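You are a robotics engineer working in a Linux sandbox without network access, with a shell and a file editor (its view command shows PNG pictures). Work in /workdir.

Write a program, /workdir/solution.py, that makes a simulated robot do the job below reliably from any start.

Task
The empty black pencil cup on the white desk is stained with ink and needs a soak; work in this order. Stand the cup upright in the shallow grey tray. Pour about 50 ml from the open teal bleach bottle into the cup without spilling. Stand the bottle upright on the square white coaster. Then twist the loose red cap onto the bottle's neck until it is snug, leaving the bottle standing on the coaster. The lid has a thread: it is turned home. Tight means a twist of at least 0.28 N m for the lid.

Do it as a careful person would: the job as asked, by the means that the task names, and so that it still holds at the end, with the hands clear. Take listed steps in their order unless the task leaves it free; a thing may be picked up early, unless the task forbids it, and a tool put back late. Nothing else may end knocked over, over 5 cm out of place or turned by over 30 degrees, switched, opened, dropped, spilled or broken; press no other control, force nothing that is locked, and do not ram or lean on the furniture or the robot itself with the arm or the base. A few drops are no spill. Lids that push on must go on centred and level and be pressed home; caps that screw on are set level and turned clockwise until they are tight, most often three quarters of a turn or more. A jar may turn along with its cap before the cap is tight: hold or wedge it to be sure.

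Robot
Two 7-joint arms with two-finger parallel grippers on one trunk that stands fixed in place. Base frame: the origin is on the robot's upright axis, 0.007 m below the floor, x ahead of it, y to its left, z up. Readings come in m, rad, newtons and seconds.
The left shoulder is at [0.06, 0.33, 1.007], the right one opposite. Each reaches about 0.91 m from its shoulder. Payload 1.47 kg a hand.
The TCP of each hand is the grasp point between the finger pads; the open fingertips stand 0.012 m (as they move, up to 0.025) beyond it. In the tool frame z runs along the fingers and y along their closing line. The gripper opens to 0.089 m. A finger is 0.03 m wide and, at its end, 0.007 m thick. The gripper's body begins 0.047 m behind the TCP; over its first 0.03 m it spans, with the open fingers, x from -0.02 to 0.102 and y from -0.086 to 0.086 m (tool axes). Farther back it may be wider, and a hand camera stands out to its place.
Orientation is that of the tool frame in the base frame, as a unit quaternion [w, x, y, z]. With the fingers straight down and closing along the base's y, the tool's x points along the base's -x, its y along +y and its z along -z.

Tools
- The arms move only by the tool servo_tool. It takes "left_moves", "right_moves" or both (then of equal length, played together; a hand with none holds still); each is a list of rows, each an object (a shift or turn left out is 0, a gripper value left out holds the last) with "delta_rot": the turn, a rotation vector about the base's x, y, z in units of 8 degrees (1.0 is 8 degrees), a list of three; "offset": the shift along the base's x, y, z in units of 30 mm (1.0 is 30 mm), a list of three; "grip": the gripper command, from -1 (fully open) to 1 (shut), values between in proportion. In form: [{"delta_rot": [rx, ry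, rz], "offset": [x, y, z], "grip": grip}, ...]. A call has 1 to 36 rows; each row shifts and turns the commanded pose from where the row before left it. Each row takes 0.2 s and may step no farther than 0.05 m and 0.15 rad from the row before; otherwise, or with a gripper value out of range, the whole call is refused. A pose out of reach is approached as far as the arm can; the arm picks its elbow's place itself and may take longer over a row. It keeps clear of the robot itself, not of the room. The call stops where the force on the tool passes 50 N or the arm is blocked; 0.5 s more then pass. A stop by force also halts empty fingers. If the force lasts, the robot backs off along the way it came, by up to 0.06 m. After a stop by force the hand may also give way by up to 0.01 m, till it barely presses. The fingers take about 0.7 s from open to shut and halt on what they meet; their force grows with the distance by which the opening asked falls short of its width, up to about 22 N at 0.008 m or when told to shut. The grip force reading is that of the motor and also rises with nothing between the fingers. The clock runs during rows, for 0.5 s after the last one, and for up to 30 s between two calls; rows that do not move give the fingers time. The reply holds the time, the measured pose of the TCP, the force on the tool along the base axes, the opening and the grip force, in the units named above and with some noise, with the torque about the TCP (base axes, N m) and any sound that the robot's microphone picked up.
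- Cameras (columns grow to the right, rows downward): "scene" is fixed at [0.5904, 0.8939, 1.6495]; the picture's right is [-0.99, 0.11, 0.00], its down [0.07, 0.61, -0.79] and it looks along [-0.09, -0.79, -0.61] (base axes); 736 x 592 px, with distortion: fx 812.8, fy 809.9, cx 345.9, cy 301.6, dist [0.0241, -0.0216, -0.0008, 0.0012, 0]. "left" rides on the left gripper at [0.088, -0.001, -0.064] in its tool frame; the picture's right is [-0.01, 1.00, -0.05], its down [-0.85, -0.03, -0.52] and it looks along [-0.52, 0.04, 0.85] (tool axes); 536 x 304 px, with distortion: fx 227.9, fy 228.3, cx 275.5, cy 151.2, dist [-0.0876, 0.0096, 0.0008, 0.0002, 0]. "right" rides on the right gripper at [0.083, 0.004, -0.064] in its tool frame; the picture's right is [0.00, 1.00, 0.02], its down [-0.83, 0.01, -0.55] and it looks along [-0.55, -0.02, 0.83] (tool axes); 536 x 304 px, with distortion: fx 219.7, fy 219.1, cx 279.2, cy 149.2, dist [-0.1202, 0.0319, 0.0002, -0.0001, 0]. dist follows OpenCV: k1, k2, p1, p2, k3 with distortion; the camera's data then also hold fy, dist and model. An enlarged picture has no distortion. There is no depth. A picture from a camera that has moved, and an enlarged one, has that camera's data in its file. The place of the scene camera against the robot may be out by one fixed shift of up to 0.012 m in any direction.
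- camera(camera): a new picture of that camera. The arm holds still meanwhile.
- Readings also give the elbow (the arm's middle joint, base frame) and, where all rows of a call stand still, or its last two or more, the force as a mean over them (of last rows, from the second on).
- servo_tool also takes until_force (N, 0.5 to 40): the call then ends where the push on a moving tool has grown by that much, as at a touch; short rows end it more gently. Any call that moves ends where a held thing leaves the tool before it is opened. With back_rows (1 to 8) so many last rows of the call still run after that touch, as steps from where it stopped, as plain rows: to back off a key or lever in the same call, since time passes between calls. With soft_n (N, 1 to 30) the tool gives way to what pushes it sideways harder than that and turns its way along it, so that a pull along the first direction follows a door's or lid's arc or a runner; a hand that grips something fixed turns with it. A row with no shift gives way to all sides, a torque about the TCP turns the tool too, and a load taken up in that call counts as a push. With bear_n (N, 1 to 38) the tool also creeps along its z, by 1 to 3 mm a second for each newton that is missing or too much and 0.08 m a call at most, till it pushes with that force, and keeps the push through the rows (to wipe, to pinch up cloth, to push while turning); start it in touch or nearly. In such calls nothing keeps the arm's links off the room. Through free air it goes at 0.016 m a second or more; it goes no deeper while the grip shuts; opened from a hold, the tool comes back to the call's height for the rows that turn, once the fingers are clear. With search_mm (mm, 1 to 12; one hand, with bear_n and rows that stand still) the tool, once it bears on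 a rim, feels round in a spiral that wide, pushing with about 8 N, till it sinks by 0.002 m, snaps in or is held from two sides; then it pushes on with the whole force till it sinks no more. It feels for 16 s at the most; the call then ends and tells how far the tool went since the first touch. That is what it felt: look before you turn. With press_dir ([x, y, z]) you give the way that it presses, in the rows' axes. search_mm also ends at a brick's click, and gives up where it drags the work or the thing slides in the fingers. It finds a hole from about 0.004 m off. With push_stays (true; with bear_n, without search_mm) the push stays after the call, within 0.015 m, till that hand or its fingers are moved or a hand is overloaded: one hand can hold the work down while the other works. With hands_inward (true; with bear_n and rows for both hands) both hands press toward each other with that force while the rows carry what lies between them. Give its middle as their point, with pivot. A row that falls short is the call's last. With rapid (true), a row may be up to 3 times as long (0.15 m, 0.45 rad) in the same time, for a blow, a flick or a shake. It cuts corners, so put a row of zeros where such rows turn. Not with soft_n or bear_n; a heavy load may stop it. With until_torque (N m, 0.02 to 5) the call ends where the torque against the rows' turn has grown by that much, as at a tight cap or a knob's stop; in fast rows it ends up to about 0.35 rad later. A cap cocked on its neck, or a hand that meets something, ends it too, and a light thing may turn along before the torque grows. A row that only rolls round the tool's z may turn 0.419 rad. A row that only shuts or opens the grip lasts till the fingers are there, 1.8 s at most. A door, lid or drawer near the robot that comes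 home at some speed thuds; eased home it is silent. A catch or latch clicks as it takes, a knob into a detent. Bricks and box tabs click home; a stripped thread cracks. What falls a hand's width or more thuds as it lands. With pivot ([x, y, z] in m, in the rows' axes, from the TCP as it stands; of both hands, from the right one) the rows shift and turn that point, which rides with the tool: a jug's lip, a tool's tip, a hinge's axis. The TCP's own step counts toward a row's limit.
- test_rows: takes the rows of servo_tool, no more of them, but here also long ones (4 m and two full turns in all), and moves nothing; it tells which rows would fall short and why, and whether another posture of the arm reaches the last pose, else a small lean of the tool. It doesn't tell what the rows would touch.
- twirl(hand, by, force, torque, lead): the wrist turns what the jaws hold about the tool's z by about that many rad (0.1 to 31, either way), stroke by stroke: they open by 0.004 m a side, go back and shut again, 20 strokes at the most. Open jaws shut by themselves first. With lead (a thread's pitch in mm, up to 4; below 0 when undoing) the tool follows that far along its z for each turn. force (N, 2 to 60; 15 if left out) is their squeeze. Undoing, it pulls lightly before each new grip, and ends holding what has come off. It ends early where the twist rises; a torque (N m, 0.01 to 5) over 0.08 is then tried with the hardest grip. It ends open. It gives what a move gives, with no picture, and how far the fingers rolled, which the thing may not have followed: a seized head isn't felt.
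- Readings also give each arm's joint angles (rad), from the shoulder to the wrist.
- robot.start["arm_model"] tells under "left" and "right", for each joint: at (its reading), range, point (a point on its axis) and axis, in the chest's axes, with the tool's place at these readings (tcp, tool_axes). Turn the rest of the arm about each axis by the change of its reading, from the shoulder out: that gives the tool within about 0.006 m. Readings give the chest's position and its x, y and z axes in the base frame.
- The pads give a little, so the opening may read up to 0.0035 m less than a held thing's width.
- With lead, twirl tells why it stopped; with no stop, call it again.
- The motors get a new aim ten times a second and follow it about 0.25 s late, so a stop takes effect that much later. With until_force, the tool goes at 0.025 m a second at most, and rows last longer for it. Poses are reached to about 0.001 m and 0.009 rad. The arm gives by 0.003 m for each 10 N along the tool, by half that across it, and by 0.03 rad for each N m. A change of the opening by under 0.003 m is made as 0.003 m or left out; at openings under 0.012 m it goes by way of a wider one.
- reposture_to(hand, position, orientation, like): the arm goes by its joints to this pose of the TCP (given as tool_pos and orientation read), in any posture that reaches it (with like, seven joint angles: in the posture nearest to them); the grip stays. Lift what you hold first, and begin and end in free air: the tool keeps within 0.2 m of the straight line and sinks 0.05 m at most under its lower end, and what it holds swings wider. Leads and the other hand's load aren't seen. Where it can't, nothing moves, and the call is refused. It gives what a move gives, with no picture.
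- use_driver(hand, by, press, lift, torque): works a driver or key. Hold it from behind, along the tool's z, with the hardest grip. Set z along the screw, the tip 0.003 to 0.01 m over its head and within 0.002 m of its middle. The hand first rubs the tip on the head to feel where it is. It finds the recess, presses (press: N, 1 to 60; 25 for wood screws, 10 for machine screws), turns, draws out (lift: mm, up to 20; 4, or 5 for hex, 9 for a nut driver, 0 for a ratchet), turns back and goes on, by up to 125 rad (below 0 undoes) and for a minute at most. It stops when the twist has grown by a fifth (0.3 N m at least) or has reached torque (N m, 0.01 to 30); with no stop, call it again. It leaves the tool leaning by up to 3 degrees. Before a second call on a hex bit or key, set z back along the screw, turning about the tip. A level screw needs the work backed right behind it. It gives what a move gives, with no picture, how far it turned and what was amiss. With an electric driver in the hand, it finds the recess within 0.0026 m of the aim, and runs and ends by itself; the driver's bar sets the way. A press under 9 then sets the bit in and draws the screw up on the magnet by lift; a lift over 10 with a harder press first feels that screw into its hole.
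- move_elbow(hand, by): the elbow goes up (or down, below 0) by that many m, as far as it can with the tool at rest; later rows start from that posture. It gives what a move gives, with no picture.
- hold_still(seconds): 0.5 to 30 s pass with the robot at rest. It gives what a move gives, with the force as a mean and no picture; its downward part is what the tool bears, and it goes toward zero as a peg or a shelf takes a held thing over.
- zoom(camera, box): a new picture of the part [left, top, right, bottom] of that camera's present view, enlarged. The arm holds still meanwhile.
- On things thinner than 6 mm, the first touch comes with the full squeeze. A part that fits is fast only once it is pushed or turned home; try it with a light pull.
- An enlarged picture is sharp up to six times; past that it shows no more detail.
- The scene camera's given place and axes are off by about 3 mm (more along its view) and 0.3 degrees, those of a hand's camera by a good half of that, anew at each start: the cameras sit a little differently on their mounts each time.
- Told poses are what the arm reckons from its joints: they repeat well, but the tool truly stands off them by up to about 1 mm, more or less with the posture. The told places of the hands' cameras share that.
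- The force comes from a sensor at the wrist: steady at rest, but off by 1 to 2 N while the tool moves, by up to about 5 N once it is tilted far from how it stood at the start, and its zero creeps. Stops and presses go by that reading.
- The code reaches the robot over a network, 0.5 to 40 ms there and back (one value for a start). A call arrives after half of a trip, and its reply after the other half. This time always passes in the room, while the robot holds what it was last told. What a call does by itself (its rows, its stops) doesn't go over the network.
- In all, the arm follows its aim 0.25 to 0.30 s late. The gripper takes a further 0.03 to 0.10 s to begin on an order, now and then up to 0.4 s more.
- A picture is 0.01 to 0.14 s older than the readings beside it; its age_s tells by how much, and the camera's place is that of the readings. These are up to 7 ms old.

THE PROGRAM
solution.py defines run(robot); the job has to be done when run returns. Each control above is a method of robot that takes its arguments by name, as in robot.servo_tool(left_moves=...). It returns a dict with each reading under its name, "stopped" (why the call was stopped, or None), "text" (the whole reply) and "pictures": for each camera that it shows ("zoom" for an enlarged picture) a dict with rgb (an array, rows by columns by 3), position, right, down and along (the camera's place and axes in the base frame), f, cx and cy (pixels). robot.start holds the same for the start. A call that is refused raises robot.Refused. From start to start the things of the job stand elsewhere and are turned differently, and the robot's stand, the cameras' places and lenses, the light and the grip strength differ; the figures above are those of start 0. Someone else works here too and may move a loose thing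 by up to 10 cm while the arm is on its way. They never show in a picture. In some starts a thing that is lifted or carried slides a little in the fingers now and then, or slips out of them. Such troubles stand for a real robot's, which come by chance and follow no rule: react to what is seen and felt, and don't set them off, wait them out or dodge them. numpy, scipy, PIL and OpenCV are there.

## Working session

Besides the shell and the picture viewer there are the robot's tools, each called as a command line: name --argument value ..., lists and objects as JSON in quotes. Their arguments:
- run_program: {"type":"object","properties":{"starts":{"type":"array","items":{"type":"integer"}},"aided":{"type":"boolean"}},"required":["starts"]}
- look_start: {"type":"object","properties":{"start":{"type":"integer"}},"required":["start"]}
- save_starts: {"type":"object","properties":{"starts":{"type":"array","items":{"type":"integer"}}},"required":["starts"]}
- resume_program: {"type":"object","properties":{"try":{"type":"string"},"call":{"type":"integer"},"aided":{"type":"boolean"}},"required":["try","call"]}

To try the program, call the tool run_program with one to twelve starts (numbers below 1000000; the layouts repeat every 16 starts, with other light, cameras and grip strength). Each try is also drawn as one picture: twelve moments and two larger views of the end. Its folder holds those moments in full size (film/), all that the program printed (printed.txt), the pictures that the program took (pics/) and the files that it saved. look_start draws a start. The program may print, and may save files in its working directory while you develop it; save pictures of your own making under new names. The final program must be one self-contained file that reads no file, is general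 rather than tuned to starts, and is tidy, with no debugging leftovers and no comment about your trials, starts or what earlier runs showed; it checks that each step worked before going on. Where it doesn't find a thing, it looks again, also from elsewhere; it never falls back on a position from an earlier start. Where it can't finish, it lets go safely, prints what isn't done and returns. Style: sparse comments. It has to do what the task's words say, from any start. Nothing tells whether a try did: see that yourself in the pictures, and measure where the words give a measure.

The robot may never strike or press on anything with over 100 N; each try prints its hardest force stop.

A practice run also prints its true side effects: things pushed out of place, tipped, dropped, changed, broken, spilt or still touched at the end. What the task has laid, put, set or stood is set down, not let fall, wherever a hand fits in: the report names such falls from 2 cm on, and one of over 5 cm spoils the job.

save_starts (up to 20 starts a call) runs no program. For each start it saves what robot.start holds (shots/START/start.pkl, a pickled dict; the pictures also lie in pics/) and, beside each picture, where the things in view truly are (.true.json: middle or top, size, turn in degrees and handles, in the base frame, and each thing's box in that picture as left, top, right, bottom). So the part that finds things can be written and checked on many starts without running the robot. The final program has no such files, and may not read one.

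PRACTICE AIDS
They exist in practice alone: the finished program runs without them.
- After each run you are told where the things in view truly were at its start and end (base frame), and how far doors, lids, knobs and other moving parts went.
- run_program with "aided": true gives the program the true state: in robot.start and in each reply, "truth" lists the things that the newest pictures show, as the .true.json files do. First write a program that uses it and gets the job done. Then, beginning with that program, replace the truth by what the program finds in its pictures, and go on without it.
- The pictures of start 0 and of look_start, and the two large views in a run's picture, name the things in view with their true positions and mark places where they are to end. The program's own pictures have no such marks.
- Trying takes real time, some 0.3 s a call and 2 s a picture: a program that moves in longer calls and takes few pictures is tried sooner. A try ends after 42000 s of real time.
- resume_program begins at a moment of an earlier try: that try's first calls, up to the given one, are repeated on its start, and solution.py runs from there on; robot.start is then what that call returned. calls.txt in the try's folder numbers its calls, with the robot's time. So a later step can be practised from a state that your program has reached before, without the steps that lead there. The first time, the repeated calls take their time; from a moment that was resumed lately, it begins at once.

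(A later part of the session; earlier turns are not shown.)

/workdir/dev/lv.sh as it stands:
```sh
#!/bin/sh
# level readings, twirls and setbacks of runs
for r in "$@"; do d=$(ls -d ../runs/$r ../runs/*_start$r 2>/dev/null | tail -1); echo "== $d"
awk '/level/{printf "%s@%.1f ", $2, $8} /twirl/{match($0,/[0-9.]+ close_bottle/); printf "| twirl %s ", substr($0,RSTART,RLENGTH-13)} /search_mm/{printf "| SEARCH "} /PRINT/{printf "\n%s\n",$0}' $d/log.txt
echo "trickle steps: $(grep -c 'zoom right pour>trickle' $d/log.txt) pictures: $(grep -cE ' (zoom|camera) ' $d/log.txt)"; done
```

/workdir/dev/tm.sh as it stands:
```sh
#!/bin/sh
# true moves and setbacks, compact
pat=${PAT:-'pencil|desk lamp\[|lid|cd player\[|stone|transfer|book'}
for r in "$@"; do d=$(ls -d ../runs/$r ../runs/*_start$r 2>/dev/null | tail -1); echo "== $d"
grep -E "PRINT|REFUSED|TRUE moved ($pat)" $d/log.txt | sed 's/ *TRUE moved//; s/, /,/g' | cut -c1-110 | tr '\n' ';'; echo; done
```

run_program --starts '[21,24,26,30,31,32,33,35,36,39]' --aided true

```text
start 21: the program ran to its end; ended at 260 s after 271 calls; force stops 0; side effects: none; picture: runs/035_start21/film.png
truly, at the start (base frame, m): pencil cup middle [0.755, 0.152, 0.797], turned -101.0 degrees; stone tray middle [0.596, 0.078, 0.759], turned -86.0 degrees; bleach bottle middle [0.545, -0.094, 0.881], turned 36.0 degrees; transfer coaster middle [0.571, -0.212, 0.753], turned -103.0 degrees; shampoo pump bottle pump middle [0.743, 0.582, 0.877], slid to -0.0 (shut 0.0, open 0.013); soap dispenser pump middle [0.7, 0.502, 0.837], slid to -0.0 (shut 0.0, open 0.013); headset middle [0.563, 0.522, 0.759], turned -82.0 degrees; sleeve pack middle [0.673, 0.612, 0.746], turned -80.0 degrees; felt pen middle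 [0.578, 0.658, 0.689], turned -90.0 degrees; felt pen middle [0.578, 0.672, 0.689], turned -90.0 degrees
truly, at the end (base frame, m): pencil cup middle [0.592, 0.078, 0.801], turned -97.0 degrees; stone tray middle [0.596, 0.078, 0.759], turned -86.0 degrees; bleach bottle middle [0.553, -0.228, 0.888], turned -61.0 degrees; transfer coaster middle [0.571, -0.211, 0.753], turned -103.0 degrees; lid middle [0.636, -0.416, 0.803], turned -99.0 degrees; book middle [0.68, -0.376, 0.783], turned -86.0 degrees; book middle [0.6, -0.386, 0.753], turned -88.0 degrees; book middle [0.67, -0.386, 0.767], turned -96.0 degrees; music cd middle [0.602, -0.62, 0.766], turned -89.0 degrees; cd stand middle [0.602, -0.62, 0.76], turned -179.0 degrees; alarm clock hour button middle [0.797, -0.533, 0.808], slid to -0.0 (shut 0.0, open 0.003); alarm clock snooze button middle [0.75, -0.621, 0.808], slid to -0.0 (shut 0.0, open 0.003); cd player stop button middle [0.712, -0.051, 0.853], slid to -0.0 (shut 0.0, open 0.003); alarm clock middle [0.804, -0.593, 0.783], turned -118.0 degrees; cd player skip button middle [0.712, 0.033, 0.853], slid to -0.0 (shut 0.0, open 0.003); cd player play button middle [0.712, 0.059, 0.853], slid to -0.0 (shut 0.0, open 0.003)
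truly, parts that move: shampoo pump bottle pump slides from 0 (shut) to 13 (open) mm: -0 at the start, -0 to -0 on the way, -0 at the end; soap dispenser pump slides from 0 (shut) to 13 (open) mm: -0 at the start, -0 to -0 on the way, -0 at the end; cd player stop button slides from 0 (shut) to 3 (open) mm: -0 at the start, -0 to -0 on the way, -0 at the end; cd player skip button slides from 0 (shut) to 3 (open) mm: -0 at the start, -0 to -0 on the way, -0 at the end; cd player play button slides from 0 (shut) to 3 (open) mm: -0 at the start, -0 to -0 on the way, -0 at the end; cd player lid turns from 0 (shut) to 85 (open) degrees: -0 at the start, -0 to -0 on the way, -0 at the end; desk lamp power switch turns from 0 (shut) to 50 (open) degrees: -0 at the start, -0 to -0 on the way, -0 at the end; desk drawer slides from 0 (shut) to 300 (open) mm: 0 at the start, 0 to 0 on the way, 0 at the end
[190] Setback: the bottle did not come down where expected.
[206] Setback: the bottle did not come down where expected.
[222] Setback: the bottle did not come down where expected.
[238] Setback: the bottle did not come down where expected.
[262] Setback: the bottle is not in the middle of the coaster.
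[271] Not done: stand the bottle on the coaster; twist the cap tight; leave the bottle standing on the coaster.

start 24: the program ran to its end; ended at 258 s after 205 calls; force stops 0; side effects: none; picture: runs/035_start24/film.png
truly, at the start (base frame, m): pencil cup middle [0.791, 0.169, 0.794], turned -77.0 degrees; stone tray middle [0.61, 0.087, 0.757], turned -85.0 degrees; bleach bottle middle [0.602, -0.095, 0.878], turned -98.0 degrees; transfer coaster middle [0.691, -0.192, 0.75], turned 11.0 degrees
truly, at the end (base frame, m): pencil cup middle [0.609, 0.089, 0.798], turned -79.0 degrees; stone tray middle [0.61, 0.087, 0.757], turned -85.0 degrees; bleach bottle middle [0.692, -0.191, 0.885], turned -16.0 degrees; transfer coaster middle [0.691, -0.192, 0.75], turned 11.0 degrees; lid middle [0.692, -0.191, 1.006], turned -36.0 degrees; cd player stop button middle [0.75, -0.043, 0.85], slid to -0.0 (shut 0.0, open 0.003); cd player skip button middle [0.742, 0.04, 0.85], slid to -0.0 (shut 0.0, open 0.003); cd player play button middle [0.74, 0.066, 0.85], slid to -0.0 (shut 0.0, open 0.003); book middle [0.7, -0.383, 0.751], turned -96.0 degrees; cd player lid middle [0.828, 0.014, 0.877], turned to -0.0 degrees (shut 0.0, open 85.0); cd player middle [0.814, 0.013, 0.803], turned -85.0 degrees; book middle [0.78, -0.384, 0.781], turned -94.0 degrees; book middle [0.769, -0.392, 0.765], turned -104.0 degrees; desk drawer middle [0.671, 0.178, 0.635], slid to 0.0 (shut 0.0, open 0.3)
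truly, parts that move: cd player stop button slides from 0 (shut) to 3 (open) mm: -0 at the start, -0 to -0 on the way, -0 at the end; cd player skip button slides from 0 (shut) to 3 (open) mm: -0 at the start, -0 to -0 on the way, -0 at the end; cd player play button slides from 0 (shut) to 3 (open) mm: -0 at the start, -0 to -0 on the way, -0 at the end; cd player lid turns from 0 (shut) to 85 (open) degrees: -0 at the start, -0 to -0 on the way, -0 at the end; desk lamp power switch turns from 0 (shut) to 50 (open) degrees: -0 at the start, -0 to -0 on the way, -0 at the end; soap dispenser pump slides from 0 (shut) to 13 (open) mm: -0 at the start, -0 to -0 on the way, -0 at the end; desk drawer slides from 0 (shut) to 300 (open) mm: 0 at the start, 0 to 0 on the way, 0 at the end; shampoo pump bottle pump slides from 0 (shut) to 13 (open) mm: -0 at the start, -0 to -0 on the way, -0 at the end
[205] Done; the cup holds about 56 ml.

start 26: the program ran to its end; ended at 276 s after 247 calls; force stops 0; side effects: none; picture: runs/035_start26/film.png
truly, at the start (base frame, m): pencil cup middle [0.806, 0.149, 0.805], turned -98.0 degrees; stone tray middle [0.63, 0.077, 0.767], turned -96.0 degrees; bleach bottle middle [0.618, -0.095, 0.889], turned 70.0 degrees; transfer coaster middle [0.599, -0.205, 0.761], turned -7.0 degrees
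truly, at the end (base frame, m): pencil cup middle [0.628, 0.076, 0.809], turned -102.0 degrees; stone tray middle [0.63, 0.077, 0.767], turned -96.0 degrees; bleach bottle middle [0.599, -0.208, 0.896], turned -23.0 degrees; transfer coaster middle [0.599, -0.205, 0.761], turned -7.0 degrees; lid middle [0.599, -0.208, 1.017], turned -46.0 degrees; cd player stop button middle [0.742, -0.056, 0.861], slid to -0.0 (shut 0.0, open 0.003); book middle [0.636, -0.389, 0.761], turned -75.0 degrees; book middle [0.712, -0.362, 0.791], turned -73.0 degrees; book middle [0.704, -0.374, 0.775], turned -83.0 degrees; cd player skip button middle [0.748, 0.028, 0.861], slid to -0.0 (shut 0.0, open 0.003); cd player play button middle [0.75, 0.053, 0.861], slid to -0.0 (shut 0.0, open 0.003); cd player middle [0.815, -0.011, 0.814], turned -94.0 degrees; cd player lid middle [0.828, -0.012, 0.887], turned to -0.0 degrees (shut 0.0, open 85.0)
truly, parts that move: cd player stop button slides from 0 (shut) to 3 (open) mm: -0 at the start, -0 to -0 on the way, -0 at the end; cd player skip button slides from 0 (shut) to 3 (open) mm: -0 at the start, -0 to -0 on the way, -0 at the end; cd player play button slides from 0 (shut) to 3 (open) mm: -0 at the start, -0 to -0 on the way, -0 at the end; cd player lid turns from 0 (shut) to 85 (open) degrees: -0 at the start, -0 to -0 on the way, -0 at the end; desk lamp power switch turns from 0 (shut) to 50 (open) degrees: -0 at the start, -0 to -0 on the way, -0 at the end; desk drawer slides from 0 (shut) to 300 (open) mm: 0 at the start, 0 to 0 on the way, 0 at the end; soap dispenser pump slides from 0 (shut) to 13 (open) mm: -0 at the start, -0 to -0 on the way, -0 at the end; shampoo pump bottle pump slides from 0 (shut) to 13 (open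) mm: -0 at the start, -0 to -0 on the way, -0 at the end
[247] Done; the cup holds about 55 ml.

start 30: the program ran to its end; ended at 253 s after 205 calls; force stops 0; side effects: none; picture: runs/035_start30/film.png
truly, at the start (base frame, m): pencil cup middle [0.767, 0.159, 0.799], turned -77.0 degrees; stone tray middle [0.606, 0.061, 0.762], turned -84.0 degrees; bleach bottle middle [0.615, -0.103, 0.883], turned -159.0 degrees; transfer coaster middle [0.641, -0.2, 0.755], turned -76.0 degrees
truly, at the end (base frame, m): pencil cup middle [0.606, 0.064, 0.803], turned -79.0 degrees; stone tray middle [0.606, 0.061, 0.762], turned -84.0 degrees; bleach bottle middle [0.641, -0.201, 0.89], turned 157.0 degrees; transfer coaster middle [0.642, -0.2, 0.755], turned -76.0 degrees; lid middle [0.641, -0.201, 1.011], turned 3.0 degrees; cd player stop button middle [0.739, -0.045, 0.855], slid to -0.0 (shut 0.0, open 0.003); cd player skip button middle [0.733, 0.039, 0.855], slid to -0.0 (shut 0.0, open 0.003); book middle [0.668, -0.382, 0.756], turned -73.0 degrees; book middle [0.743, -0.351, 0.786], turned -71.0 degrees; cd player play button middle [0.731, 0.065, 0.855], slid to -0.0 (shut 0.0, open 0.003); book middle [0.736, -0.363, 0.77], turned -81.0 degrees; cd player lid middle [0.818, 0.011, 0.882], turned to -0.0 degrees (shut 0.0, open 85.0); cd player middle [0.804, 0.01, 0.808], turned -86.0 degrees
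truly, parts that move: cd player stop button slides from 0 (shut) to 3 (open) mm: -0 at the start, -0 to -0 on the way, -0 at the end; cd player skip button slides from 0 (shut) to 3 (open) mm: -0 at the start, -0 to -0 on the way, -0 at the end; cd player play button slides from 0 (shut) to 3 (open) mm: -0 at the start, -0 to -0 on the way, -0 at the end; cd player lid turns from 0 (shut) to 85 (open) degrees: -0 at the start, -0 to -0 on the way, -0 at the end; desk lamp power switch turns from 0 (shut) to 50 (open) degrees: -0 at the start, -0 to -0 on the way, -0 at the end; soap dispenser pump slides from 0 (shut) to 13 (open) mm: -0 at the start, -0 to -0 on the way, -0 at the end; desk drawer slides from 0 (shut) to 300 (open) mm: 0 at the start, 0 to 0 on the way, 0 at the end; shampoo pump bottle pump slides from 0 (shut) to 13 (open) mm: -0 at the start, -0 to -0 on the way, -0 at the end
[205] Done; the cup holds about 47 ml.

start 31: the program ran to its end; ended at 276 s after 230 calls; force stops 0; side effects: none; picture: runs/035_start31/film.png
truly, at the start (base frame, m): pencil cup middle [0.801, 0.122, 0.789], turned -113.0 degrees; stone tray middle [0.613, 0.069, 0.752], turned -94.0 degrees; bleach bottle middle [0.537, -0.109, 0.873], turned -110.0 degrees; transfer coaster middle [0.533, -0.224, 0.745], turned -98.0 degrees
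truly, at the end (base frame, m): pencil cup middle [0.615, 0.073, 0.793], turned -114.0 degrees; stone tray middle [0.613, 0.069, 0.752], turned -94.0 degrees; bleach bottle middle [0.534, -0.227, 0.88], turned 155.0 degrees; transfer coaster middle [0.534, -0.224, 0.745], turned -98.0 degrees; lid middle [0.534, -0.227, 1.001], turned -55.0 degrees; book middle [0.561, -0.397, 0.746], turned -94.0 degrees; cd player stop button middle [0.712, -0.077, 0.845], slid to -0.0 (shut 0.0, open 0.003); book middle [0.642, -0.396, 0.776], turned -92.0 degrees; book middle [0.631, -0.405, 0.76], turned -102.0 degrees; cd player skip button middle [0.722, 0.007, 0.845], slid to -0.0 (shut 0.0, open 0.003); cd player play button middle [0.725, 0.032, 0.845], slid to -0.0 (shut 0.0, open 0.003); cd player middle [0.786, -0.035, 0.798], turned -96.0 degrees; cd player lid middle [0.8, -0.036, 0.872], turned to -0.0 degrees (shut 0.0, open 85.0)
truly, parts that move: cd player stop button slides from 0 (shut) to 3 (open) mm: -0 at the start, -0 to -0 on the way, -0 at the end; cd player skip button slides from 0 (shut) to 3 (open) mm: -0 at the start, -0 to -0 on the way, -0 at the end; cd player lid turns from 0 (shut) to 85 (open) degrees: -0 at the start, -0 to -0 on the way, -0 at the end; cd player play button slides from 0 (shut) to 3 (open) mm: -0 at the start, -0 to -0 on the way, -0 at the end; desk lamp power switch turns from 0 (shut) to 50 (open) degrees: -0 at the start, -0 to -0 on the way, -0 at the end; desk drawer slides from 0 (shut) to 300 (open) mm: 0 at the start, 0 to 0 on the way, 0 at the end; soap dispenser pump slides from 0 (shut) to 13 (open) mm: -0 at the start, -0 to -0 on the way, -0 at the end; alarm clock alarm switch turns from 0 (shut) to 50 (open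) degrees: 0 at the start, 0 to 0 on the way, 0 at the end
[230] Done; the cup holds about 50 ml.

start 32: the program ran to its end; ended at 269 s after 271 calls; force stops 0; side effects: bleach bottle/cap on the floor; picture: runs/035_start32/film.png
truly, at the start (base frame, m): pencil cup middle [0.822, 0.175, 0.804], turned -99.0 degrees; stone tray middle [0.621, 0.104, 0.767], turned -94.0 degrees; bleach bottle middle [0.615, -0.082, 0.888], turned -21.0 degrees; transfer coaster middle [0.593, -0.177, 0.76], turned -103.0 degrees
truly, at the end (base frame, m): pencil cup middle [0.622, 0.106, 0.808], turned -102.0 degrees; stone tray middle [0.621, 0.104, 0.767], turned -94.0 degrees; bleach bottle middle [0.615, -0.083, 0.888], turned -26.0 degrees; transfer coaster middle [0.593, -0.177, 0.76], turned -103.0 degrees; cd player stop button middle [0.74, -0.03, 0.86], slid to -0.0 (shut 0.0, open 0.003); cd player skip button middle [0.747, 0.053, 0.86], slid to -0.0 (shut 0.0, open 0.003); cd player play button middle [0.749, 0.079, 0.86], slid to -0.0 (shut 0.0, open 0.003); cd player lid middle [0.826, 0.013, 0.887], turned to -0.0 degrees (shut 0.0, open 85.0); cd player middle [0.813, 0.014, 0.813], turned -95.0 degrees; book middle [0.622, -0.371, 0.761], turned -104.0 degrees; desk lamp middle [0.789, 0.242, 0.916], turned -95.0 degrees; book middle [0.702, -0.383, 0.791], turned -102.0 degrees; book middle [0.689, -0.39, 0.775], turned -112.0 degrees; desk drawer middle [0.7, 0.201, 0.645], slid to 0.0 (shut 0.0, open 0.3); desk lamp power switch middle [0.738, 0.291, 0.791], turned to -0.0 degrees (shut 0.0, open 50.0)
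truly, parts that move: cd player stop button slides from 0 (shut) to 3 (open) mm: -0 at the start, -0 to -0 on the way, -0 at the end; cd player skip button slides from 0 (shut) to 3 (open) mm: -0 at the start, -0 to -0 on the way, -0 at the end; cd player lid turns from 0 (shut) to 85 (open) degrees: -0 at the start, -0 to -0 on the way, -0 at the end; cd player play button slides from 0 (shut) to 3 (open) mm: -0 at the start, -0 to -0 on the way, -0 at the end; desk lamp power switch turns from 0 (shut) to 50 (open) degrees: -0 at the start, -0 to -0 on the way, -0 at the end; desk drawer slides from 0 (shut) to 300 (open) mm: 0 at the start, 0 to 0 on the way, 0 at the end; soap dispenser pump slides from 0 (shut) to 13 (open) mm: -0 at the start, -0 to -0 on the way, -0 at the end; alarm clock alarm switch turns from 0 (shut) to 50 (open) degrees: 0 at the start, 0 to 0 on the way, 0 at the end
[159] Setback: the right arm did not arrive (stopped in row 6 (right hand): the held thing left the tool; the commanded pose is now the measured one).
[184] Setback: the right arm did not arrive (stopped in row 9 (right hand): the held thing left the tool; the commanded pose is now the measured one).
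[212] Setback: the right arm did not arrive (stopped in row 10 (right hand): the held thing left the tool; the commanded pose is now the measured one).
[234] Setback: the right arm did not arrive (out of reach).
[265] Setback: two views of the cap disagree.
[271] Not done: stand the bottle on the coaster; twist the cap tight; leave the bottle standing on the coaster.

start 33: the program ran to its end; ended at 237 s after 192 calls; force stops 0; side effects: none; picture: runs/035_start33/film.png
truly, at the start (base frame, m): pencil cup middle [0.768, 0.247, 0.793], turned -76.0 degrees; stone tray middle [0.589, 0.226, 0.755], turned 101.0 degrees; bleach bottle middle [0.614, 0.012, 0.877], turned 174.0 degrees; transfer coaster middle [0.619, -0.139, 0.749], turned -67.0 degrees
truly, at the end (base frame, m): pencil cup middle [0.59, 0.226, 0.797], turned -76.0 degrees; stone tray middle [0.589, 0.226, 0.755], turned 101.0 degrees; bleach bottle middle [0.618, -0.141, 0.884], turned 171.0 degrees; transfer coaster middle [0.619, -0.139, 0.749], turned -67.0 degrees; lid middle [0.618, -0.141, 1.005], turned 86.0 degrees; cd player stop button middle [0.732, 0.033, 0.849], slid to -0.0 (shut 0.0, open 0.003); book middle [0.648, -0.311, 0.749], turned -83.0 degrees; book middle [0.727, -0.294, 0.779], turned -81.0 degrees; cd player skip button middle [0.724, 0.117, 0.849], slid to -0.0 (shut 0.0, open 0.003); book middle [0.718, -0.304, 0.763], turned -91.0 degrees; cd player play button middle [0.722, 0.143, 0.849], slid to -0.0 (shut 0.0, open 0.003); cd player lid middle [0.809, 0.09, 0.875], turned to -0.0 degrees (shut 0.0, open 85.0); cd player middle [0.796, 0.089, 0.802], turned -85.0 degrees
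truly, parts that move: cd player stop button slides from 0 (shut) to 3 (open) mm: -0 at the start, -0 to -0 on the way, -0 at the end; cd player skip button slides from 0 (shut) to 3 (open) mm: -0 at the start, -0 to -0 on the way, -0 at the end; cd player lid turns from 0 (shut) to 85 (open) degrees: -0 at the start, -0 to -0 on the way, -0 at the end; cd player play button slides from 0 (shut) to 3 (open) mm: -0 at the start, -0 to -0 on the way, -0 at the end; desk lamp power switch turns from 0 (shut) to 50 (open) degrees: -0 at the start, -0 to -0 on the way, -0 at the end; desk drawer slides from 0 (shut) to 300 (open) mm: 0 at the start, 0 to 0 on the way, 0 at the end; soap dispenser pump slides from 0 (shut) to 13 (open) mm: -0 at the start, -0 to -0 on the way, -0 at the end; shampoo pump bottle pump slides from 0 (shut) to 13 (open) mm: -0 at the start, -0 to -0 on the way, -0 at the end
[192] Done; the cup holds about 49 ml.

start 35: the program ran to its end; ended at 257 s after 202 calls; force stops 0; side effects: none; picture: runs/035_start35/film.png
truly, at the start (base frame, m): pencil cup middle [0.82, 0.165, 0.791], turned -84.0 degrees; stone tray middle [0.648, 0.145, 0.753], turned -85.0 degrees; bleach bottle middle [0.605, -0.073, 0.874], turned -142.0 degrees; transfer coaster middle [0.656, -0.195, 0.746], turned 163.0 degrees
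truly, at the end (base frame, m): pencil cup middle [0.646, 0.149, 0.795], turned -88.0 degrees; stone tray middle [0.648, 0.145, 0.753], turned -85.0 degrees; bleach bottle middle [0.656, -0.194, 0.881], turned 158.0 degrees; transfer coaster middle [0.656, -0.195, 0.746], turned 163.0 degrees; lid middle [0.656, -0.194, 1.003], turned -4.0 degrees; cd player stop button middle [0.757, -0.038, 0.846], slid to -0.0 (shut 0.0, open 0.003); book middle [0.651, -0.395, 0.747], turned -83.0 degrees; cd player skip button middle [0.763, 0.046, 0.846], slid to -0.0 (shut 0.0, open 0.003); book middle [0.73, -0.378, 0.777], turned -81.0 degrees; book middle [0.721, -0.389, 0.761], turned -91.0 degrees; cd player play button middle [0.765, 0.072, 0.846], slid to -0.0 (shut 0.0, open 0.003); cd player lid middle [0.843, 0.006, 0.873], turned to -0.0 degrees (shut 0.0, open 85.0); cd player middle [0.83, 0.007, 0.799], turned -94.0 degrees
truly, parts that move: cd player stop button slides from 0 (shut) to 3 (open) mm: -0 at the start, -0 to -0 on the way, -0 at the end; cd player skip button slides from 0 (shut) to 3 (open) mm: -0 at the start, -0 to -0 on the way, -0 at the end; cd player play button slides from 0 (shut) to 3 (open) mm: -0 at the start, -0 to -0 on the way, -0 at the end; cd player lid turns from 0 (shut) to 85 (open) degrees: -0 at the start, -0 to -0 on the way, -0 at the end; desk lamp power switch turns from 0 (shut) to 50 (open) degrees: -0 at the start, -0 to -0 on the way, -0 at the end; desk drawer slides from 0 (shut) to 300 (open) mm: 0 at the start, 0 to 0 on the way, 0 at the end; soap dispenser pump slides from 0 (shut) to 13 (open) mm: -0 at the start, -0 to -0 on the way, -0 at the end; shampoo pump bottle pump slides from 0 (shut) to 13 (open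) mm: -0 at the start, -0 to -0 on the way, -0 at the end
[202] Done; the cup holds about 52 ml.

start 36: the program ran to its end; ended at 267 s after 222 calls; force stops 0; side effects: none; picture: runs/035_start36/film.png
truly, at the start (base frame, m): pencil cup middle [0.784, 0.159, 0.805], turned -104.0 degrees; stone tray middle [0.601, 0.097, 0.768], turned -88.0 degrees; bleach bottle middle [0.58, -0.079, 0.889], turned 93.0 degrees; transfer coaster middle [0.587, -0.185, 0.761], turned -90.0 degrees
truly, at the end (base frame, m): pencil cup middle [0.6, 0.101, 0.809], turned -103.0 degrees; stone tray middle [0.601, 0.097, 0.768], turned -88.0 degrees; bleach bottle middle [0.587, -0.186, 0.896], turned 155.0 degrees; transfer coaster middle [0.587, -0.185, 0.761], turned -90.0 degrees; lid middle [0.587, -0.186, 1.017], turned -49.0 degrees; cd player stop button middle [0.709, -0.047, 0.861], slid to -0.0 (shut 0.0, open 0.003); cd player skip button middle [0.714, 0.037, 0.861], slid to -0.0 (shut 0.0, open 0.003); book middle [0.599, -0.37, 0.762], turned -101.0 degrees; cd player play button middle [0.715, 0.063, 0.861], slid to -0.0 (shut 0.0, open 0.003); book middle [0.679, -0.378, 0.792], turned -99.0 degrees; book middle [0.667, -0.386, 0.776], turned -109.0 degrees; cd player lid middle [0.794, -0.002, 0.888], turned to -0.0 degrees (shut 0.0, open 85.0); cd player middle [0.781, -0.001, 0.814], turned -93.0 degrees; spiral notebook middle [0.643, -0.358, 0.624], turned -92.0 degrees; spiral notebook middle [0.639, -0.354, 0.613], turned -95.0 degrees
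truly, parts that move: cd player stop button slides from 0 (shut) to 3 (open) mm: -0 at the start, -0 to -0 on the way, -0 at the end; cd player skip button slides from 0 (shut) to 3 (open) mm: -0 at the start, -0 to -0 on the way, -0 at the end; cd player lid turns from 0 (shut) to 85 (open) degrees: -0 at the start, -0 to -0 on the way, -0 at the end; cd player play button slides from 0 (shut) to 3 (open) mm: -0 at the start, -0 to -0 on the way, -0 at the end; desk lamp power switch turns from 0 (shut) to 50 (open) degrees: -0 at the start, -0 to -0 on the way, -0 at the end; desk drawer slides from 0 (shut) to 300 (open) mm: 0 at the start, 0 to 0 on the way, 0 at the end; soap dispenser pump slides from 0 (shut) to 13 (open) mm: -0 at the start, -0 to -0 on the way, -0 at the end; alarm clock hour button slides from 0 (shut) to 3 (open) mm: -0 at the start, -0 to -0 on the way, -0 at the end
[222] Done; the cup holds about 54 ml.

start 39: the program ran to its end; ended at 254 s after 218 calls; force stops 0; side effects: none; picture: runs/035_start39/film.png
truly, at the start (base frame, m): pencil cup middle [0.776, 0.228, 0.802], turned -84.0 degrees; stone tray middle [0.599, 0.135, 0.764], turned -79.0 degrees; bleach bottle middle [0.558, -0.04, 0.886], turned 18.0 degrees; transfer coaster middle [0.638, -0.159, 0.758], turned -75.0 degrees
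truly, at the end (base frame, m): pencil cup middle [0.596, 0.137, 0.806], turned -81.0 degrees; stone tray middle [0.599, 0.135, 0.764], turned -79.0 degrees; bleach bottle middle [0.637, -0.161, 0.893], turned -21.0 degrees; transfer coaster middle [0.638, -0.159, 0.758], turned -75.0 degrees; lid middle [0.637, -0.161, 1.014], turned -26.0 degrees; cd player stop button middle [0.715, 0.02, 0.858], slid to -0.0 (shut 0.0, open 0.003); book middle [0.607, -0.317, 0.758], turned -87.0 degrees; book middle [0.687, -0.306, 0.788], turned -85.0 degrees; book middle [0.677, -0.316, 0.772], turned -95.0 degrees; cd player skip button middle [0.714, 0.104, 0.858], slid to -0.0 (shut 0.0, open 0.003); cd player play button middle [0.713, 0.13, 0.858], slid to -0.0 (shut 0.0, open 0.003); cd player lid middle [0.797, 0.071, 0.885], turned to -0.0 degrees (shut 0.0, open 85.0); cd player middle [0.783, 0.071, 0.811], turned -89.0 degrees; music cd middle [0.652, -0.532, 0.771], turned -112.0 degrees
truly, parts that move: cd player stop button slides from 0 (shut) to 3 (open) mm: -0 at the start, -0 to -0 on the way, -0 at the end; cd player skip button slides from 0 (shut) to 3 (open) mm: -0 at the start, -0 to -0 on the way, -0 at the end; cd player lid turns from 0 (shut) to 85 (open) degrees: -0 at the start, -0 to -0 on the way, -0 at the end; cd player play button slides from 0 (shut) to 3 (open) mm: -0 at the start, -0 to -0 on the way, -0 at the end; desk lamp power switch turns from 0 (shut) to 50 (open) degrees: -0 at the start, -0 to -0 on the way, -0 at the end; desk drawer slides from 0 (shut) to 300 (open) mm: 0 at the start, 0 to 0 on the way, 0 at the end; soap dispenser pump slides from 0 (shut) to 13 (open) mm: -0 at the start, -0 to -0 on the way, -0 at the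 end; shampoo pump bottle pump slides from 0 (shut) to 13 (open) mm: -0 at the start, -0 to -0 on the way, -0 at the end
[218] Done; the cup holds about 113 ml.
```

```bash
cd /workdir/dev; ./lv.sh 035_start39 035_start24 035_start26 | cut -c1-700; grep -nE 'level|zoom right pour' ../runs/035_start39/log.txt | awk '/zoom/{n=$1} /level/{print n,$3,$5,$7,$9,$11}' | tail -14
```

```text
== ../runs/035_start39
-@0.0 -@88.4 -@89.0 -@89.9 -@90.3 -@91.1 -@91.6 -@91.8 -@92.3 -@92.3 10@92.9 -@92.9 21.4@92.9 19.6@92.9 18.6@93.2 14.9@93.2 49.4@93.8 48.4@93.8 71.7@94.1 53.1@94.1 61.5@94.8 77.3@94.8 71.7@95.1 86.6@95.3 105.2@95.7 96.9@95.7 109.9@96.0 112.7@0.0 | SEARCH | twirl 4.59 | twirl 0.017 
PRINT Done; the cup holds about 113 ml.
trickle steps: 26 pictures: 87
== ../runs/035_start24
-@0.0 -@88.0 -@88.7 -@89.6 -@90.0 -@90.9 -@91.5 -@91.5 -@92.2 -@92.2 18.6@92.5 10@92.5 10@92.5 23.3@0.3 23.3@92.1 25.1@92.1 27.0@92.8 28.9@92.8 29.8@93.1 21.4@93.3 40.0@93.6 55.9@0.4 | SEARCH | twirl 4.59 | twirl 0.017 
PRINT Done; the cup holds about 56 ml.
trickle steps: 19 pictures: 83
== ../runs/035_start26
-@0.0 -@87.0 -@87.8 -@87.8 -@87.8 -@88.5 -@88.5 -@89.0 -@89.0 -@89.2 -@89.7 -@89.7 -@89.9 -@90.4 -@90.4 -@90.7 -@91.2 -@91.2 -@91.5 -@92.1 -@92.1 -@92.1 -@92.3 -@92.8 -@92.8 10@93.4 10@93.4 19.6@93.4 10@93.4 32.6@93.4 42.8@0.5 43.8@93.3 41.9@93.3 50.3@94.0 54.9@0.0 | SEARCH | twirl 4.608 | twirl 0.017 
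PRINT Done; the cup holds about 55 ml.
trickle steps: 32 pictures: 99
209:115 18.6 18.62650284313306 -1.08/-1.04 93.22 19.6
215:118 14.9 14.901202274506309 -1.06/-0.97 93.22 18.6
221:121 49.4 49.36023253430378 -1.09/-0.86 93.81 14.9
227:124 48.4 48.428907392147096 -1.10/-1.02 93.80 16.7
233:127 71.7 71.7120359460643 -1.10/-0.83 94.07 18.6
239:130 53.1 53.08553310293053 -1.10/-1.03 94.07 20.4
245:133 61.5 61.467459382340735 -1.07/-0.95 94.83 22.2
251:136 77.3 77.29998679900444 -1.09/-1.04 94.83 24.1
257:139 71.7 71.7120359460643 -1.07/-0.93 95.09 25.9
263:142 86.6 86.61323822057133 -1.09/-1.02 95.30 27.8
269:145 105.2 105.2397410637051 -1.08/-1.04 95.74 29.6
275:148 96.9 96.8578147842949 -1.07/-1.01 95.74 31.5
281:151 109.9 109.89636677448854 -1.05/-0.87 95.97 33.3
289:155 112.7 112.6903422009586 -0.92/-0.90 0.00 35.4
```

```bash
cd /workdir/dev; PAT='lid' ./tm.sh 035_start32 | cut -c1-1300; PAT='bleach' ./tm.sh 035_start21 | tr ';' '\n' | tail -16 | tr '\n' ';'; echo; sed -n '/^18[0-9] /,/^191 /p' ../runs/035_start21/log.txt | cut -c1-160 | head -32
```

```text
== ../runs/035_start32
 lid [0.778,-0.153,0.771] -113.0 0;PRINT Setback: the right arm did not arrive (stopped in row 6 (right hand): the held thing left the tool; the ; lid [0.824,-0.194,0.771] -97.0 180;PRINT Setback: the right arm did not arrive (stopped in row 9 (right hand): the held thing left the tool; the ; lid [0.774,-0.212,0.9] -97.0 180; lid [0.496,-0.209,0.77] -28.0 101;PRINT Setback: the right arm did not arrive (stopped in row 10 (right hand): the held thing left the tool; the;PRINT Setback: the right arm did not arrive (out of reach).;PRINT Setback: two views of the cap disagree.;PRINT Not done: stand the bottle on the coaster; twist the cap tight; leave the bottle standing on the coaster;
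 bleach bottle [0.569,-0.222,0.9] -28.0 7; bleach bottle [0.567,-0.22,0.894] -27.0 8; bleach bottle [0.568,-0.221,0.89] -27.0 8; bleach bottle [0.566,-0.219,0.894] -27.0 8;PRINT Setback: the bottle did not come down where expected.; bleach bottle [0.572,-0.085,0.9] -21.0 2; bleach bottle [0.568,-0.222,0.902] -27.0 7; bleach bottle [0.567,-0.221,0.895] -27.0 7; bleach bottle [0.568,-0.222,0.89] -28.0 8; bleach bottle [0.567,-0.23,0.889] -32.0 4;PRINT Setback: the bottle is not in the middle of the coaster.; bleach bottle [0.553,-0.228,0.888] -61.0 0;PRINT Not done: stand the bottle on the coaster; twist the cap tight; leave the bottle standing on the coaster;;
180  zoom right stand_bottle>check_load
    fit#182 bottle share 0.42 [ 0.5658 -0.0947  0.772 ] yaw -16 tilt 1.2 d [-0.6  1.1 -3.2] ERR [-2.   5.8  5.5] yaw 5 tilt 1.2/2
    fit#183 bottle share 0.59 [ 0.5648 -0.0809  0.776 ] yaw -15 tilt 6.2 d [-1.5  2.4  0.1] ERR [-2.8  6.1  8.7] yaw 6 tilt 6.2/2
    fit#184 bottle share 0.48 [ 0.569  -0.0813  0.7748] yaw -15 tilt 6.7 d [-0.9  2.2 -1.2] ERR [-2.6  5.9  7.4] yaw 6 tilt 6.7/2
181 180.3   left=12 [0.5706, -0.2177, 0.9042] open 0.0667 F [-0.4, 0.4, -2.3]   stand_bottle
      TRUE moved bleach bottle [0.569, -0.218, 0.897] -27.0 6
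182 181.4   right=3 [0.516, -0.3714, 1.1551] open 0.0356 F [-0.1, -0.1, -0.2]   stand_bottle>watch
      TRUE moved lid [0.526, -0.372, 1.136] -96.0 0
183  zoom right stand_bottle>check_load
    fit#185 bottle share 0.54 [ 0.5705 -0.2097  0.7733] yaw -22 tilt 0.8 d [ 1.4  1.2 -0.7] ERR [-0.2  7.5  6.8] yaw 5 tilt 0.8/7
    fit#186 bottle share 0.48 [ 0.57   -0.206   0.7762] yaw -21 tilt 1.9 d [1.1 1.9 2.1] ERR [-0.5  7.9  9.6] yaw 6 tilt 1.9/7
    fit#187 bottle share 0.49 [ 0.5678 -0.2054  0.7757] yaw -21 tilt 1.8 d [0.1 2.3 1.6] ERR [-1.4  8.4  9.1] yaw 6 tilt 1.8/7
184  zoom right stand_bottle>check_coaster
    fit#188 coaster share 0.00 [ 0.5679 -0.2115  0.7498] yaw 77 tilt 0.0 d [0. 0. 0.] ERR [-3.1  0.5  0.3] yaw 0 tilt 0.0/0
185  camera right stand_bottle>check_coaster
    fit#191 coaster share 0.22 [ 0.6503 -0.074   0.7497] yaw 7 tilt 0.0 d [-2.6 -2.6 -0. ] ERR [ 79.3 138.    0.2] yaw 20 tilt 0.0/0
    fit#192 coaster share 0.13 [ 0.654  -0.2315  0.7498] yaw 85 tilt 0.0 d [ 1.1 -0.1  0. ] ERR [ 83.  -19.5   0.3] yaw 8 tilt 0.0/0
    fit#193 coaster share 0.17 [ 0.6381 -0.0756  0.7497] yaw 6 tilt 0.0 d [ 0.3 -1.7 -0. ] ERR [ 67.1 136.4   0.2] yaw 19 tilt 0.0/0
    fit#194 coaster share 0.32 [ 0.5421 -0.2444  0.7498] yaw 91 tilt 0.0 d [-0.8  2.1  0. ] ERR [-28.9 -32.4   0.3] yaw 14 tilt 0.0/0
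186 cpu0.8 zoom right stand_bottle>check_coaster
    fit#195 coaster share 0.29 [ 0.5425 -0.2423  0.7497] yaw 91 tilt 0.0 d [ 0.5  2.1 -0. ] ERR [-28.5 -30.3   0.2] yaw 14 tilt 0.0/0
    fit#196 coaster share 0.22 [ 0.5432 -0.2431  0.7498] yaw 91 tilt 0.0 d [1.1 1.3 0. ] ERR [-27.8 -31.1   0.3] yaw 14 tilt 0.0/0
187  zoom right stand_bottle>check_coaster
    fit#198 coaster share 0.21 [ 0.6509 -0.0786  0.7498] yaw 3 tilt 0.0 d [ 0.6 -4.6  0. ] ERR [ 79.9 133.4   0.3] yaw 16 tilt 0.0/0
    fit#199 coaster share 0.14 [ 0.653  -0.0742  0.7497] yaw 11 tilt 0.0 d [ 2.7 -0.2 -0. ] ERR [ 82.  137.8   0.2] yaw 24 tilt 0.0/0
    fit#200 coaster share 0.19 [ 0.6508 -0.0786  0.7498] yaw 3 tilt 0.0 d [ 0.6 -4.6  0. ] ERR [ 79.8 133.4   0.3] yaw 16 tilt 0.0/0
188 183.4   left=1 [0.5696, -0.2191, 0.8997] open 0.0667 F [-0.6, 0.5, -2.4]   stand_bottle
      TRUE moved bleach bottle [0.568, -0.219, 0.893] -27.0 7
189 184.6   left=11 until_force=3.5 [0.5701, -0.2194, 0.8968] open 0.0667 F [-0.5, -0.2, -0.3] STOP stopped in row 4 (left hand): the force on the tool changed 
      TRUE moved bleach bottle [0.569, -0.22, 0.89] -27.0 7
190 185.3   left=1 [0.5685, -0.2188, 0.899] open 0.0667 F [-0.5, -0.1, -2.6]   stand_bottle
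      TRUE moved bleach bottle [0.567, -0.219, 0.892] -28.0 7
```

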